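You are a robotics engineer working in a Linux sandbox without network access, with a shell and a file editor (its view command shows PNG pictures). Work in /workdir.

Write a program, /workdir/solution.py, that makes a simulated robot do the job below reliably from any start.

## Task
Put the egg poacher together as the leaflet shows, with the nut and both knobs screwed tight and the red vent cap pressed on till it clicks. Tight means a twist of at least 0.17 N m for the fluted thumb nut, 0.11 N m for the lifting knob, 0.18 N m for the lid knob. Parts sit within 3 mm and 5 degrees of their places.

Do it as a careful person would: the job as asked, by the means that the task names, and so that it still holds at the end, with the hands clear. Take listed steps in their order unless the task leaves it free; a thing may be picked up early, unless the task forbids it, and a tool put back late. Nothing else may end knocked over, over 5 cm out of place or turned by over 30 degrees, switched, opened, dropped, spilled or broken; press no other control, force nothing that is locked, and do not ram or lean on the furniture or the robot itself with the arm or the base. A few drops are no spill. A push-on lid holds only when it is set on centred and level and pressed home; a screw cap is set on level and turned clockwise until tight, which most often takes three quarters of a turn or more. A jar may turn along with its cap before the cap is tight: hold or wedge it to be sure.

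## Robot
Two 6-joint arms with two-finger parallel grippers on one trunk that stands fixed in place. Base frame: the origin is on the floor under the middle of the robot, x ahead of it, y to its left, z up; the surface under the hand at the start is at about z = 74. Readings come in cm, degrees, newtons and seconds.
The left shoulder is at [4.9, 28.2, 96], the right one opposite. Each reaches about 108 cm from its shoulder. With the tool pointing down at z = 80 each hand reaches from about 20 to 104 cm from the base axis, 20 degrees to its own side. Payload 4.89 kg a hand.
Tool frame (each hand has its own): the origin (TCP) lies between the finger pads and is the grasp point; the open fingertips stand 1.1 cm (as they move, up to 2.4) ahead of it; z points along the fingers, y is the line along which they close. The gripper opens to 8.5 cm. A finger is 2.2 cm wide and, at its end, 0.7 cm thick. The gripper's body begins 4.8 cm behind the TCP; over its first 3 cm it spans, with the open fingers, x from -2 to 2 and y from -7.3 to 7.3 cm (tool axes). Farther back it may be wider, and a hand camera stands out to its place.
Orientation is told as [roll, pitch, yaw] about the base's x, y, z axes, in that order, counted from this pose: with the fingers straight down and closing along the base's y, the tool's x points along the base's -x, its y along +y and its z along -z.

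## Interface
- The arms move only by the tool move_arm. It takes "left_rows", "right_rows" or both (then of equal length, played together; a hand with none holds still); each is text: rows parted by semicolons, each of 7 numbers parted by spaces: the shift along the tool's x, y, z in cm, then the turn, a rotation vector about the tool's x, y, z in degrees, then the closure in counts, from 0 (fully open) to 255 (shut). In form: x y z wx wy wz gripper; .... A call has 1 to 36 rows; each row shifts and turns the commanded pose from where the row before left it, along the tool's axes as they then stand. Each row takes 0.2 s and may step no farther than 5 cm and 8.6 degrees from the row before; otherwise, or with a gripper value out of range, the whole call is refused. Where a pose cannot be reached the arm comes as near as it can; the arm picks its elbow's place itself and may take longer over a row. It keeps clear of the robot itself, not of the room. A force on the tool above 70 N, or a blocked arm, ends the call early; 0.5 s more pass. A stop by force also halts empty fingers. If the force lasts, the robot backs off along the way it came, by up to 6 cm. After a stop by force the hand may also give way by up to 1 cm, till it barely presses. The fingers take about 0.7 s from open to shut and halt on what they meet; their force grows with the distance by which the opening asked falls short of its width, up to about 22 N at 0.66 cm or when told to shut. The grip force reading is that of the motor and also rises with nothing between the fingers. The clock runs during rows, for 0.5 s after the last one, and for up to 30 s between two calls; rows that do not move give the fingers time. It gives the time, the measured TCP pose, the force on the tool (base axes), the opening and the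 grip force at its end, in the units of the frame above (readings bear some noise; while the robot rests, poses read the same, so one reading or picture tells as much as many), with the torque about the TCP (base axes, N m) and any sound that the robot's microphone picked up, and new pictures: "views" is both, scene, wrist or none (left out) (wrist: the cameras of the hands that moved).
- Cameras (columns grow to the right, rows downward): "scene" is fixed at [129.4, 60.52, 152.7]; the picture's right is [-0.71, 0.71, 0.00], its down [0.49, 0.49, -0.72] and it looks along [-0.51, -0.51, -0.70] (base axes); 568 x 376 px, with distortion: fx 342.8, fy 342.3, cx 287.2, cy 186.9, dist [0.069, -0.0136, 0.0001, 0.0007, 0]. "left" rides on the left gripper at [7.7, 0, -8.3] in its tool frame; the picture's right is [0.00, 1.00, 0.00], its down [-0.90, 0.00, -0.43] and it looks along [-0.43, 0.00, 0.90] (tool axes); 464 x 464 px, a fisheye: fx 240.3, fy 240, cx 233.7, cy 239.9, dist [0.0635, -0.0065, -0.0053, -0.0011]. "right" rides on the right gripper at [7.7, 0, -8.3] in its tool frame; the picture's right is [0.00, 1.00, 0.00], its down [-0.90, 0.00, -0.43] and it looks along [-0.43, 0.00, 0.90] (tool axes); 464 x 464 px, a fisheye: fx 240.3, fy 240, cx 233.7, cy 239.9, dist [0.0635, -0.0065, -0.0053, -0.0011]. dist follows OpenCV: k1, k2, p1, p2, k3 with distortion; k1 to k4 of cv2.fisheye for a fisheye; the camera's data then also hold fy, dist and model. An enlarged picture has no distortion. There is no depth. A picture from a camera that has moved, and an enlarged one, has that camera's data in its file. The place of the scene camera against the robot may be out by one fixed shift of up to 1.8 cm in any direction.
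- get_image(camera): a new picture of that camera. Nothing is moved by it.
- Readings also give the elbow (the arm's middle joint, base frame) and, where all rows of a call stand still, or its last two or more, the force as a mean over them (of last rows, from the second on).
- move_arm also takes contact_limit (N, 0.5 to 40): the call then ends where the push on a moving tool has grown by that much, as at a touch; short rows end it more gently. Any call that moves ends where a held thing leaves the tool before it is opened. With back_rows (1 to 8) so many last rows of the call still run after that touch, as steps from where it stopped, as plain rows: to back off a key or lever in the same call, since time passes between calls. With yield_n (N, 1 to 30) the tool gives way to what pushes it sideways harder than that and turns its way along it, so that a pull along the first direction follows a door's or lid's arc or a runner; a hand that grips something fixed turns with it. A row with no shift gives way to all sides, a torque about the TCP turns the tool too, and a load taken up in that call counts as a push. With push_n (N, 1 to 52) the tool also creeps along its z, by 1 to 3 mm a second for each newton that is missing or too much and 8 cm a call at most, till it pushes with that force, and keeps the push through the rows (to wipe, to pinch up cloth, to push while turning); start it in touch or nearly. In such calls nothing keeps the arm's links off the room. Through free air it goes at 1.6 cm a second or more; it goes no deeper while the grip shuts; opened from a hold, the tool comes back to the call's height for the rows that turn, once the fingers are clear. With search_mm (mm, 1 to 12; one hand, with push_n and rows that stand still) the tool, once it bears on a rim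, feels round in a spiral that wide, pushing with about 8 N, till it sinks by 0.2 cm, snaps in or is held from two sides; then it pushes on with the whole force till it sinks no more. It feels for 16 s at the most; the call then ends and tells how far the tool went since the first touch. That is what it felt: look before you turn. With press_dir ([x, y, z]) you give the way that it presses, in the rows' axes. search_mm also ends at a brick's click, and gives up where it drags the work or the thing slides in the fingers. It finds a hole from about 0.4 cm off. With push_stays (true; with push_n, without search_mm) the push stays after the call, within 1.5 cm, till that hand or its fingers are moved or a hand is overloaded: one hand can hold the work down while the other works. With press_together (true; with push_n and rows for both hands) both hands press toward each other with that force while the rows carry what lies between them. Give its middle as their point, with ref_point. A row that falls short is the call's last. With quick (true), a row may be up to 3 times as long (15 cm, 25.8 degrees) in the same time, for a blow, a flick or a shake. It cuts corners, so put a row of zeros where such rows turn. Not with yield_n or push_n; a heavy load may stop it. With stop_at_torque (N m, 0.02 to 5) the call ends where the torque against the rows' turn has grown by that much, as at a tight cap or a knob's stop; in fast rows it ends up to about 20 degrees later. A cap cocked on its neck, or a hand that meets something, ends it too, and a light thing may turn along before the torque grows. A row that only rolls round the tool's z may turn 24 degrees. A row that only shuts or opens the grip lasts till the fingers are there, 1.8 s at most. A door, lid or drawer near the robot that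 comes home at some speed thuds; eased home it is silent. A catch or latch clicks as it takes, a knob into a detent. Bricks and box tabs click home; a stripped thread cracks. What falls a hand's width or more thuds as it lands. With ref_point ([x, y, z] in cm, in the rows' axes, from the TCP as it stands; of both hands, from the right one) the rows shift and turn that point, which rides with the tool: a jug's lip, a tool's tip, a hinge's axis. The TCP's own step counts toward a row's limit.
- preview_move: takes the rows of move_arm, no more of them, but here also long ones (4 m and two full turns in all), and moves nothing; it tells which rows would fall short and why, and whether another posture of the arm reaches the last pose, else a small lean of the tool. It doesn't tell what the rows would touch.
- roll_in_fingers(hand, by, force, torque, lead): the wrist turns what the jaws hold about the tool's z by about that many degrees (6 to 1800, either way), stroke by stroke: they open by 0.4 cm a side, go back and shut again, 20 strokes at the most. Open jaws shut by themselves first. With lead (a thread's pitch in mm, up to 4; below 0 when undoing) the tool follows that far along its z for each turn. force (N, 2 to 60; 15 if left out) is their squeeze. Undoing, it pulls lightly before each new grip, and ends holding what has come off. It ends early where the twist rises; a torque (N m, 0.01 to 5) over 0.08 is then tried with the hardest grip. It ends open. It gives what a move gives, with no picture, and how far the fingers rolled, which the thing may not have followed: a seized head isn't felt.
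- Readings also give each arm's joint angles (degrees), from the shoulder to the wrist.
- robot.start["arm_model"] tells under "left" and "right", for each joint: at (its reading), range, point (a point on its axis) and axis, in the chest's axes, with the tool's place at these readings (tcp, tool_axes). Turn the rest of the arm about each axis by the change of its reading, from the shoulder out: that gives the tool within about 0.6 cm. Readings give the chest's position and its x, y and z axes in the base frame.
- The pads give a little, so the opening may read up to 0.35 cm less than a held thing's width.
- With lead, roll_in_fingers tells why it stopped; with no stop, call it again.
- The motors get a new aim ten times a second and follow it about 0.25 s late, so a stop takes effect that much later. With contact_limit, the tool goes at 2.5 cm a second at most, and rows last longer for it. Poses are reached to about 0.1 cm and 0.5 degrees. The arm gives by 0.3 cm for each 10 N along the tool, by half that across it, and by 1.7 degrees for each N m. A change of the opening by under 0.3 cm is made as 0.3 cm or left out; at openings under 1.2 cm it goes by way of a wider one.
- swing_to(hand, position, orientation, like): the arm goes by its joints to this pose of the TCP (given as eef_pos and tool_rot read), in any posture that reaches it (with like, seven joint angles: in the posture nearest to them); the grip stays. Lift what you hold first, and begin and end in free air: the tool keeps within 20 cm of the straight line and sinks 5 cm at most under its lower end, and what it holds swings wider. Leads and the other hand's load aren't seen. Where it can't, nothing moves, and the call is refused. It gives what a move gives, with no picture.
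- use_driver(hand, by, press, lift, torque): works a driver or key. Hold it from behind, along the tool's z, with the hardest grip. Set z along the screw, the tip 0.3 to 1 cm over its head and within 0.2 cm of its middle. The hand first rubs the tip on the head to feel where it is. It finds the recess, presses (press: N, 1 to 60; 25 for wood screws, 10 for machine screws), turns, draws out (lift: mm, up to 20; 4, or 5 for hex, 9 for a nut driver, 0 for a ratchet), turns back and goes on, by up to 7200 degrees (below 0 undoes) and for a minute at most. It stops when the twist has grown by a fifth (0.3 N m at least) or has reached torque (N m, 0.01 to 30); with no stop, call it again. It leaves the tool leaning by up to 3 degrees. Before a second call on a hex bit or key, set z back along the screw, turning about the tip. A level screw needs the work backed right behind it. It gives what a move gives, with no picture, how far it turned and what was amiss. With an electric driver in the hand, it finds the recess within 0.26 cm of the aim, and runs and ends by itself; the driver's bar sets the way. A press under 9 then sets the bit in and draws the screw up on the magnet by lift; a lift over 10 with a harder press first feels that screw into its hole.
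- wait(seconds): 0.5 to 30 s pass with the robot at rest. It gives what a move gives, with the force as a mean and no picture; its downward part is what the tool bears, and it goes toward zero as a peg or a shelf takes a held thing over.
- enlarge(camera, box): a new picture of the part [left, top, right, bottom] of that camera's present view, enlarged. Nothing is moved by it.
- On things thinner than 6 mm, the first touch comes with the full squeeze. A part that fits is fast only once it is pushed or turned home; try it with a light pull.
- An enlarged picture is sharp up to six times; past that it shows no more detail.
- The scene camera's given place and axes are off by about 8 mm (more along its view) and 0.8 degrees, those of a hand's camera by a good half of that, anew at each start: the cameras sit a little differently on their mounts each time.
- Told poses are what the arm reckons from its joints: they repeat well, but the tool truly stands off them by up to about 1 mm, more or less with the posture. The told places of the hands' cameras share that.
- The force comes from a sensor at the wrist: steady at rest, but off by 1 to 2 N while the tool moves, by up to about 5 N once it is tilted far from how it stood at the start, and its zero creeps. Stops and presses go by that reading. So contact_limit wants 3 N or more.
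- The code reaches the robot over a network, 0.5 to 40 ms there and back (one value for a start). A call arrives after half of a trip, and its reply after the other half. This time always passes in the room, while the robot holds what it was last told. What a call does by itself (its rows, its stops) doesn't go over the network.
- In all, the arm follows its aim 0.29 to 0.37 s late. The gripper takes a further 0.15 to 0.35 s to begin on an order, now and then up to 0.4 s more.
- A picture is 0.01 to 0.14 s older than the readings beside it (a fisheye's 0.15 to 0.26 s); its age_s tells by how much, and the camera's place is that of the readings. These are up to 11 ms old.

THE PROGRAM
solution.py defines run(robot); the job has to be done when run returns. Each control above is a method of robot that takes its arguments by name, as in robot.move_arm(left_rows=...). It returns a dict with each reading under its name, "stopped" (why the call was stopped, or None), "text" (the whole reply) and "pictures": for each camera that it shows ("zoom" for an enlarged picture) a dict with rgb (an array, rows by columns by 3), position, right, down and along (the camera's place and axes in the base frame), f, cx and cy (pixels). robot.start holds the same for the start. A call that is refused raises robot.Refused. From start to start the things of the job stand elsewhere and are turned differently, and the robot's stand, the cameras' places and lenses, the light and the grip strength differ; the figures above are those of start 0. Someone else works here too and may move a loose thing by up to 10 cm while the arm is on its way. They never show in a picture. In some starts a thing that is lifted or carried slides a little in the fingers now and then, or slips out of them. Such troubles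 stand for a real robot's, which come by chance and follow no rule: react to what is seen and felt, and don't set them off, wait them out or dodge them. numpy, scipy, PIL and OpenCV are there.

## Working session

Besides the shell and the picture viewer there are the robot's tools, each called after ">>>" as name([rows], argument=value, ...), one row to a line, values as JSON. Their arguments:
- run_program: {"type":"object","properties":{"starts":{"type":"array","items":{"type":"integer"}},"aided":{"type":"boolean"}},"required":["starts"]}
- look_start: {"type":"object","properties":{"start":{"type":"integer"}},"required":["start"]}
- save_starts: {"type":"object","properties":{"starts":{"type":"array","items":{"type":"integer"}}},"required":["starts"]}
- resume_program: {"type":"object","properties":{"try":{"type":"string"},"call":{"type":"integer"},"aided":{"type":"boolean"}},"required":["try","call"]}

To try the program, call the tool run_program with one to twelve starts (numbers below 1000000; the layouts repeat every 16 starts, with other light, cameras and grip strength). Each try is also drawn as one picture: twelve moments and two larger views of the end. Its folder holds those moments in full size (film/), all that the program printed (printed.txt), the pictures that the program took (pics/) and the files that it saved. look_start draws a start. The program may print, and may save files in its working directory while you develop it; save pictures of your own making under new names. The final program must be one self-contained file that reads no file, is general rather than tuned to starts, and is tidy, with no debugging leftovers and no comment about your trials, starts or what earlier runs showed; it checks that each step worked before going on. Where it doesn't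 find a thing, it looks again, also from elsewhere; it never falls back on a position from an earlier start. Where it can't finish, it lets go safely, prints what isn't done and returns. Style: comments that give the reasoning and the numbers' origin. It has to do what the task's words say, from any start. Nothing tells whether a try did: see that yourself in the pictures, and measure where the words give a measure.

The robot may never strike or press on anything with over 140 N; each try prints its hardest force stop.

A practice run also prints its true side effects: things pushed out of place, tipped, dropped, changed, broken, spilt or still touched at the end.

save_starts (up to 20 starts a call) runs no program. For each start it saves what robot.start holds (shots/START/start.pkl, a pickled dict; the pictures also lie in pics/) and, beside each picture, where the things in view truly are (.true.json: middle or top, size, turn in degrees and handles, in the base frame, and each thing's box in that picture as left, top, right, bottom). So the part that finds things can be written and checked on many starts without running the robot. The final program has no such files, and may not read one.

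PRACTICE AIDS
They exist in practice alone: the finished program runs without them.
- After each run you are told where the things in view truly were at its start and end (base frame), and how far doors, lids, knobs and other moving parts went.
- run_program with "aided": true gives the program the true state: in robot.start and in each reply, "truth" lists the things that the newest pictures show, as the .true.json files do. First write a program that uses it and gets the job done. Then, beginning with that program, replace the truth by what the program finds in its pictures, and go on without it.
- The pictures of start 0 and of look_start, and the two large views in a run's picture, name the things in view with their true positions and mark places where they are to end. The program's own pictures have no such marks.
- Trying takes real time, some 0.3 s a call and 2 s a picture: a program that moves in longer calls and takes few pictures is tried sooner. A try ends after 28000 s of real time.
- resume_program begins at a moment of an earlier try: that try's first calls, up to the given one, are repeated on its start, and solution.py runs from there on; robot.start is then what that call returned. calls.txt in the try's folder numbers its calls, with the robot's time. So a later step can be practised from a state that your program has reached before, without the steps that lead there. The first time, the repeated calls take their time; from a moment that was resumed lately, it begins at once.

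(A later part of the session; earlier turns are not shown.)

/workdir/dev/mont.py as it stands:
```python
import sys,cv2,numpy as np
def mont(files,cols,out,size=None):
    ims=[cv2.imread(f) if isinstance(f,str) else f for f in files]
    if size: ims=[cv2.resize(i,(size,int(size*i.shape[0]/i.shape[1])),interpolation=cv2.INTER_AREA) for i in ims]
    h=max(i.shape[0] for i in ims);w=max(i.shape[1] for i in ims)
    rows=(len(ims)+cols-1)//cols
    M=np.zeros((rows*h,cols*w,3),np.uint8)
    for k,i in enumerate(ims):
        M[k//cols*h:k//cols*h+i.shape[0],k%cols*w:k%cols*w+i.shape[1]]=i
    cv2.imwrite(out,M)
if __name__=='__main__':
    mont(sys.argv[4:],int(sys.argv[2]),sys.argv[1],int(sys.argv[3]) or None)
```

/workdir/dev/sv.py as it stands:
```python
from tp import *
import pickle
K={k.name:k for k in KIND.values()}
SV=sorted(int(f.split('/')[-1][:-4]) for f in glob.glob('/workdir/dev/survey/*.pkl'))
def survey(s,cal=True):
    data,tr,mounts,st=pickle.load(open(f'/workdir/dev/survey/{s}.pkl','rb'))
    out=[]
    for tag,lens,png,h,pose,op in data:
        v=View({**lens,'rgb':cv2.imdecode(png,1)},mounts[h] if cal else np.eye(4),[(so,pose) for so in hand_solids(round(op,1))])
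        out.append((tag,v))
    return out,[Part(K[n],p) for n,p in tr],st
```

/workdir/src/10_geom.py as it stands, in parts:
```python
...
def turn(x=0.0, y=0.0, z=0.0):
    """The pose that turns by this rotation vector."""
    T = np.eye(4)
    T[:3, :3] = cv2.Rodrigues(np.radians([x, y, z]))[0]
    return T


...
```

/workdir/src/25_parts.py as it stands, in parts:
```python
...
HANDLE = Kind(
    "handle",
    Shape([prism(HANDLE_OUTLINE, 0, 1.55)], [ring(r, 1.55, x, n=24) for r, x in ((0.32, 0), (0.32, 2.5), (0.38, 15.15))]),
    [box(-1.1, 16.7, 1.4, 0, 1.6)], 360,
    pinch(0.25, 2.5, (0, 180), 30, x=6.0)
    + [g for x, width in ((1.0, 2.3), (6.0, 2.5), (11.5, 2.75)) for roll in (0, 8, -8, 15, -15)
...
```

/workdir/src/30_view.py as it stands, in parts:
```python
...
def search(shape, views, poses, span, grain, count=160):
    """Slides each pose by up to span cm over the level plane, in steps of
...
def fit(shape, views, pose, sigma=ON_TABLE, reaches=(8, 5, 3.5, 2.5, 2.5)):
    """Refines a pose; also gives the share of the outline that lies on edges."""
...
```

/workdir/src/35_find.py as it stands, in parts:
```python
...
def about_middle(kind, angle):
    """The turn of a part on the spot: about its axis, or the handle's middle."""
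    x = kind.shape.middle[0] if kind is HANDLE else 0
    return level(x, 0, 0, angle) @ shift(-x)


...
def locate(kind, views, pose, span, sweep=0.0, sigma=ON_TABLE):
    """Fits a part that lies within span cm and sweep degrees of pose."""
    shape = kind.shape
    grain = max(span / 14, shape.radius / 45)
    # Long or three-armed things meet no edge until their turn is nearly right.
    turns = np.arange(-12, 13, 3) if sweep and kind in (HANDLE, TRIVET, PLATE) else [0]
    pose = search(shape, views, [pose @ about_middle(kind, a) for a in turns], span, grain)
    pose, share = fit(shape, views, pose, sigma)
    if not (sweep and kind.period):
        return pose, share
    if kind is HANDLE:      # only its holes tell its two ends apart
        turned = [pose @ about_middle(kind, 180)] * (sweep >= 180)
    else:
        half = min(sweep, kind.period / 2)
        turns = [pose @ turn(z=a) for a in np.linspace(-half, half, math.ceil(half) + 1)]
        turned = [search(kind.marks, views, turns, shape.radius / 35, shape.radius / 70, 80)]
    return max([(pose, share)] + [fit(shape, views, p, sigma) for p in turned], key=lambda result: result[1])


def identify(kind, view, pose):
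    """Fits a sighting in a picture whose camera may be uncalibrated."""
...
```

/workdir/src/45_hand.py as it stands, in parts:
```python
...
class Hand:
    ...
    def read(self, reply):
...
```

```bash
cd /workdir && python3 - <<'E'
s=open('src/35_find.py').read()
s=s.replace('''        turns = [pose @ turn(z=a) for a in np.linspace(-half, half, math.ceil(half) + 1)]
        turned = [search(kind.marks, views, turns, shape.radius / 35, shape.radius / 70, 80)]
''','''        sectors = np.array_split(np.linspace(-half, half, math.ceil(half) + 1), math.ceil(half / 30))
        turned = [search(kind.marks, views, [pose @ turn(z=a) for a in sector], shape.radius / 35, shape.radius / 70, 80)
                  for sector in sectors]
''')
open('src/35_find.py','w').write(s)
E
python3 dev/s3.py | grep -E "^(cup|pan|lid|nut)"; cat dev/x5.py; cut -c1-330 runs/014_start14/log.txt | tail -22; grep -h "roll_in" runs/01[01]_start14/log.txt | tail -2 | cut -c1-600
```

```text
pan           14 [0.66 0.67 0.67 0.69] [0.72 0.72 0.74] err [0.2  0.26] [  0.5   0.5 152.4] false [(0.53, 'lid'), (0.53, 'lid')]
lid           13 [0.72 0.79 0.81 0.83] [0.59 0.81 0.83] err [0.17 0.22] [0.5 0.6 0.7] false [(0.44, 'plate'), (0.46, 'pan')]
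cup           56 [0.83 0.86 0.87 0.88] [0.75 0.83 0.85] err [0.23 0.23] [ 0.9 33.6 41.3] false []
lid knob      14 [0.7  0.84 0.87 0.89] [0.76 0.82 0.87] err [0.14 0.15] [0. 0. 0.] false [(0.34, 'finger guard'), (0.35, 'finger guard')]
nut           14 [0.71 0.74 0.75 0.76] [0.51 0.52 0.59] err [0.22 0.35] [ 2.8  4.4 12.6] false [(0.46, 'finger guard'), (0.46, 'finger guard')]
def run(robot):
    global TAP
    TAP=robot=Tap(robot)
    W=restore(robot,'012_start14/state_lift_touch.pkl',14)
    hand=W.hands[0];pan=the(W,PAN);plate=the(W,PLATE);hand.part=None
    def look():
        v=hand.close_up(apply(plate.pose,PLATE.shape.corners))
        c=[search(PLATE.shape,v,[plate.pose@turn(z=a)],0.2) for a in range(-45,45,3)]
        p,s=max(c,key=lambda x:x[1]);p,s=fit(PLATE.shape,[v],p);plate.pose=p
        return round(yaw_of(p),1),round(s,2)
    print(look())
    for push,n,step in((6,12,23),(6,12,23),(6,20,3),(10,20,3),(14,20,3),(18,20,3),(24,20,3)):
        y0=hand.aim.copy()
        hand.move_fingers(0)
        if n==12:
            r=hand.play([hand.aim]*3+[hand.aim@turn(z=20*(i+1)) for i in range(n)],push_n=push)
            print(push,'z',hand.pose[2,3],'yaw',round(yaw_of(hand.pose)),'T',hand.torque,'F',hand.force,r['stopped'])
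        else:
            hand.play([hand.aim]*5,push_n=push)
            for k in range(3):
                r=hand.play([hand.aim@turn(z=3*(i+1)) for i in range(5)],push_n=push)
                print(push,'z',hand.pose[2,3],'yaw',round(yaw_of(hand.pose)),'T',hand.torque,'F',hand.force,r['stopped'])
        hand.move_fingers(3.9)
        print(look())
        back=math.floor((math.degrees(hand.posture[5])+170)/60)*60
        T=level(*plate.pose[:2,3],82.75,yaw_of(hand.aim))@TOOL_DOWN;hand.settle(T)
        hand.play([T@turn(z=-20*(i+1)) for i in range(back//20)])
  #46 t287.4 move_arm2  l p[67.38 -7.56 82.7] r[0.3 0.0 155.7] F[-0.6 -0.1 0.0] T[0.03 -0.07 0.01] op3.91 
  #47 t288.3 move_arm1  l p[67.38 -7.55 82.7] r[0.3 0.0 155.7] F[-0.4 -0.2 0.2] T[0.05 -0.05 0.02] op3.91 
  #48 t290.5 move_arm5  l p[67.39 -7.52 82.72] r[0.2 0.0 155.7] F[0.1 1.8 0.3] T[0.08 -0.06 0.02] op2.57 
  #49 t292.1 move_arm5 {'push_n': 18} l p[67.39 -7.52 82.71] r[0.2 0.0 155.7] F[-4.4 7.9 17.6] T[0.11 0.04 0.01] op2.57 
  #50 t292.9 move_arm5 {'push_n': 18} l p[67.39 -7.53 82.71] r[0.1 0.2 155.6] F[-2.3 8.7 17.6] T[0.1 0.05 0.2] op2.57 left hand out of reach, approached as far as the arm can: row 1 (row 1: joint 6 at its end (1 is at the shoulder); short by 0.0 cm and 3.0 degrees)
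  #51 t293.7 move_arm5 {'push_n': 18} l p[67.39 -7.53 82.71] r[0.1 0.2 155.5] F[-2.4 8.8 17.2] T[0.08 0.01 0.16] op2.57 left hand out of reach, approached as far as the arm can: row 1 (row 1: joint 6 at its end (1 is at the shoulder); short by 0.0 cm and 3.0 degrees)
  #52 t294.5 move_arm5 {'push_n': 18} l p[67.39 -7.53 82.71] r[0.1 0.2 155.5] F[-1.9 8.3 17.3] T[0.15 0.05 0.11] op2.57 left hand out of reach, approached as far as the arm can: row 1 (row 1: joint 6 at its end (1 is at the shoulder); short by 0.0 cm and 3.0 degrees)
  #53 t297.8 move_arm5  l p[67.27 -7.74 82.73] r[0.1 0.2 155.5] F[-0.1 -0.2 0.0] T[0.04 0.0 0.02] op3.91 
  #54 t297.8 enlarge {'camera': 'left', 'box': [84, 80, 372, 368]}  
  #55 t299.8 move_arm2  l p[67.29 -7.75 81.81] r[-0.1 -0.2 155.5] F[-0.4 -0.1 -0.1] T[0.0 -0.08 0.02] op3.91 
  #56 t301.0 move_arm3  l p[67.31 -7.56 82.8] r[-0.1 -0.2 155.5] F[-0.6 0.0 -0.3] T[-0.02 -0.09 0.0] op3.91 
  #57 t301.9 move_arm1  l p[67.3 -7.56 82.78] r[-0.1 -0.2 155.5] F[-0.5 0.2 -0.3] T[-0.04 -0.08 0.01] op3.91 
  #58 t304.1 move_arm5  l p[67.32 -7.52 82.8] r[-0.2 -0.2 155.5] F[-0.6 -0.3 -0.2] T[0.05 -0.11 0.03] op2.57 
  #59 t304.9 move_arm5 {'push_n': 24} l p[67.32 -7.52 82.8] r[-0.2 -0.2 155.5] F[-0.8 -0.4 -0.2] T[0.05 -0.14 0.02] op2.57 left hand out of reach, approached as far as the arm can: row 1 (row 1: joint 6 at its end (1 is at the shoulder); short by 0.0 cm and 0.0 degrees)
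  #60 t305.7 move_arm5 {'push_n': 24} l p[67.32 -7.52 82.8] r[-0.2 -0.2 155.5] F[-0.6 -0.2 -0.2] T[0.01 -0.09 0.01] op2.57 left hand out of reach, approached as far as the arm can: row 1 (row 1: joint 6 at its end (1 is at the shoulder); short by 0.0 cm and 3.0 degrees)
  #61 t306.5 move_arm5 {'push_n': 24} l p[67.32 -7.52 82.8] r[-0.2 -0.2 155.5] F[-0.7 -0.2 -0.4] T[0.03 -0.12 0.03] op2.57 left hand out of reach, approached as far as the arm can: row 1 (row 1: joint 6 at its end (1 is at the shoulder); short by 0.0 cm and 3.0 degrees)
  #62 t307.3 move_arm5 {'push_n': 24} l p[67.32 -7.52 82.8] r[-0.2 -0.2 155.5] F[-0.9 -0.3 -0.5] T[0.03 -0.13 0.01] op2.57 left hand out of reach, approached as far as the arm can: row 1 (row 1: joint 6 at its end (1 is at the shoulder); short by 0.0 cm and 3.0 degrees)
  #63 t310.1 move_arm5  l p[67.22 -7.71 82.68] r[-0.2 -0.2 155.5] F[-0.1 0.2 0.1] T[-0.02 -0.02 0.01] op3.91 
  #64 t310.1 enlarge {'camera': 'left', 'box': [84, 78, 374, 368]}  
  #65 t311.5 move_arm2  l p[67.27 -7.67 82.83] r[0.1 0.2 155.5] F[-0.2 0.5 -0.3] T[-0.07 -0.04 0.0] op3.91 
  #66 t312.7 move_arm2  l p[67.33 -7.52 82.73] r[0.1 0.2 155.5] F[-1.0 -0.2 -0.3] T[0.02 -0.15 0.02] op3.91 
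  #67 t313.6 move_arm1  l p[67.33 -7.52 82.73] r[0.1 0.2 155.5] F[-1.0 0.0 -0.3] T[-0.01 -0.15 0.02] op3.91 
  #4 t319.5 roll_in_fingers {'hand': 'left', 'by': 720, 'lead': 1.0, 'torque': 0.25} l p[66.93 6.33 83.35] r[0.0 0.2 -10.4] F[0.0 0.5 0.0] T[-0.08 -0.01 0.01] op3.6 fingers rolled: 40.0 | strokes: 2 | stopped: the twist at the wrist rose to the torque asked for
```

```bash
cd /workdir && python3 - <<'E'
s=open('src/35_find.py').read()
s=s.replace('''    if kind is HANDLE:      # only its holes tell its two ends apart
        turned = [pose @ about_middle(kind, 180)] * (sweep >= 180)
    else:
        half = min(sweep, kind.period / 2)
        sectors = np.array_split(np.linspace(-half, half, math.ceil(half) + 1), math.ceil(half / 30))
        turned = [search(kind.marks, views, [pose @ turn(z=a) for a in sector], shape.radius / 35, shape.radius / 70, 80)
                  for sector in sectors]
    return max([(pose, share)] + [fit(shape, views, p, sigma) for p in turned], key=lambda result: result[1])
''','''    if kind is HANDLE:      # only its holes tell its two ends apart
        turned = [pose @ about_middle(kind, 180)] * (sweep >= 180)
    else:
        half = min(sweep, kind.period / 2)
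        sectors = np.array_split(np.linspace(-half, half, math.ceil(half) + 1), math.ceil(half / 20))
        turned = [search(kind.marks, views, [pose @ turn(z=a) for a in sector], shape.radius / 70, shape.radius / 70, 80)
                  for sector in sectors]
    fits = [(pose, share)] + [fit(shape, views, p, sigma) for p in turned]
    return max(fits, key=lambda result: result[1] + fit(kind.marks, views, result[0], sigma / 100, [2.5])[1])
''')
open('src/35_find.py','w').write(s)
E
python3 dev/s3.py | grep -E "^(cup|pan|lid|nut|handle|lift|16)" | cut -c1-150
```

```text
16 2.0s 11.2s [-0.1 -0.6  0. ]; 17 2.0s 11.9s [ 0.  -0.2 -0. ]; 18 1.9s 12.9s [ 0.7 -0.1 -0. ]; 19 1.8s 12.2s [-0.1 -0.4  0. ]; 20 1.9s 12.4s [0.1 0.3
pan           14 [0.66 0.67 0.67 0.68] [0.71 0.72 0.74] err [0.2  0.27] [0.4 0.5 0.5] false [(0.53, 'lid'), (0.53, 'lid')]
lid           13 [0.72 0.79 0.81 0.83] [0.59 0.81 0.83] err [0.17 0.22] [0.5 0.6 0.7] false [(0.44, 'plate'), (0.46, 'pan')]
handle        14 [0.87 0.88 0.91 0.91] [0.87 0.88 0.88] err [0.24 0.25] [0.3 0.5 0.8] false []
cup           56 [0.85 0.88 0.89 0.89] [0.75 0.83 0.85] err [0.23 0.23] [0.9 0.9 0.9] false []
lid knob      14 [0.7  0.84 0.87 0.89] [0.76 0.82 0.87] err [0.14 0.15] [0. 0. 0.] false [(0.34, 'finger guard'), (0.35, 'finger guard')]
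nut           14 [0.71 0.74 0.75 0.76] [0.51 0.52 0.59] err [0.22 0.35] [ 2.9  4.4 13.8] false [(0.46, 'finger guard'), (0.46, 'finger guard')]
lifting knob  14 [0.47 0.66 0.75 0.84] [0.78 0.85 0.89] err [0.27 0.3 ] [0.7 0.9 1.1] false []
```

View /workdir/pics/m.png

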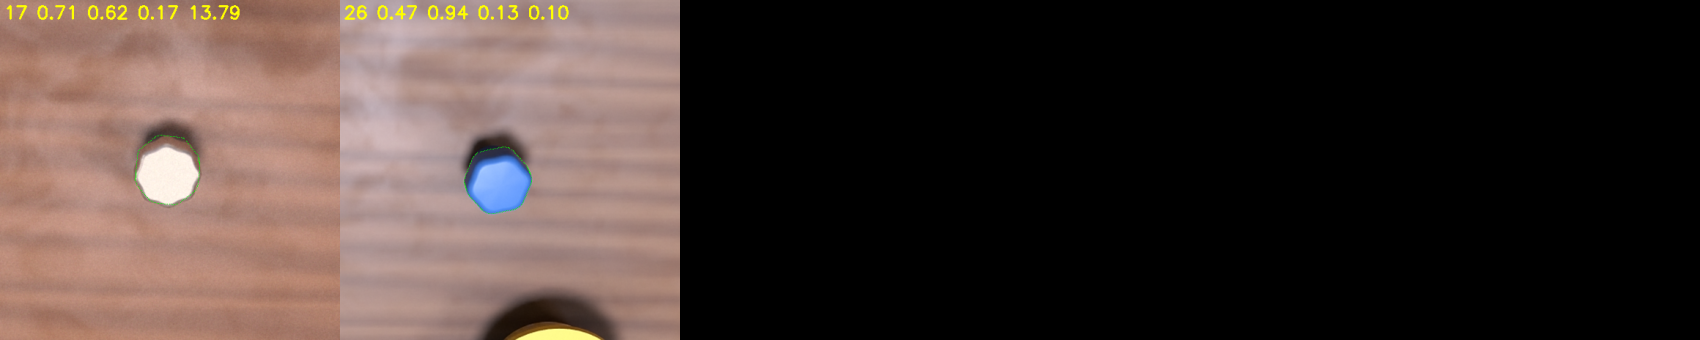

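```bash
cd /workdir && ls runs/009_start14/ov_* | tr '\n' ' '; grep -n "nut" runs/009_start14/log.txt | cut -c1-140; python3 dev/mont.py pics/m.png 4 450 $(ls runs/009_start14/ov_* | tail -4)
```

```text
runs/009_start14/ov_026_pre.jpg runs/009_start14/ov_032_grip.jpg runs/009_start14/ov_035_held.jpg runs/009_start14/ov_036_base.jpg runs/009_start14/ov_044_after.jpg runs/009_start14/ov_046_pre.jpg runs/009_start14/ov_057_grip.jpg runs/009_start14/ov_060_held.jpg runs/009_start14/ov_061_base.jpg 56:TAKE nut left lean 0 cost 0.3630362947206202
59:measure pre nut (59.98 40.92 73.99 y66.8 t0.0) moved [0.11 0.06 -0.01 0.00 -0.00 -0.24] share 0.62
71:measure grip nut (59.99 40.98 73.99 y66.8 t0.0) moved [0.05 0.02 -0.01 0.00 0.00 0.09] share 0.38
76:measure held nut (66.88 6.30 83.58 y44.7 t0.2) moved [0.00 0.03 -0.03 -0.07 0.17 -1.23] share 0.52
79:SAVED nut_hover 61
87:SAVED nut_touch 67
```

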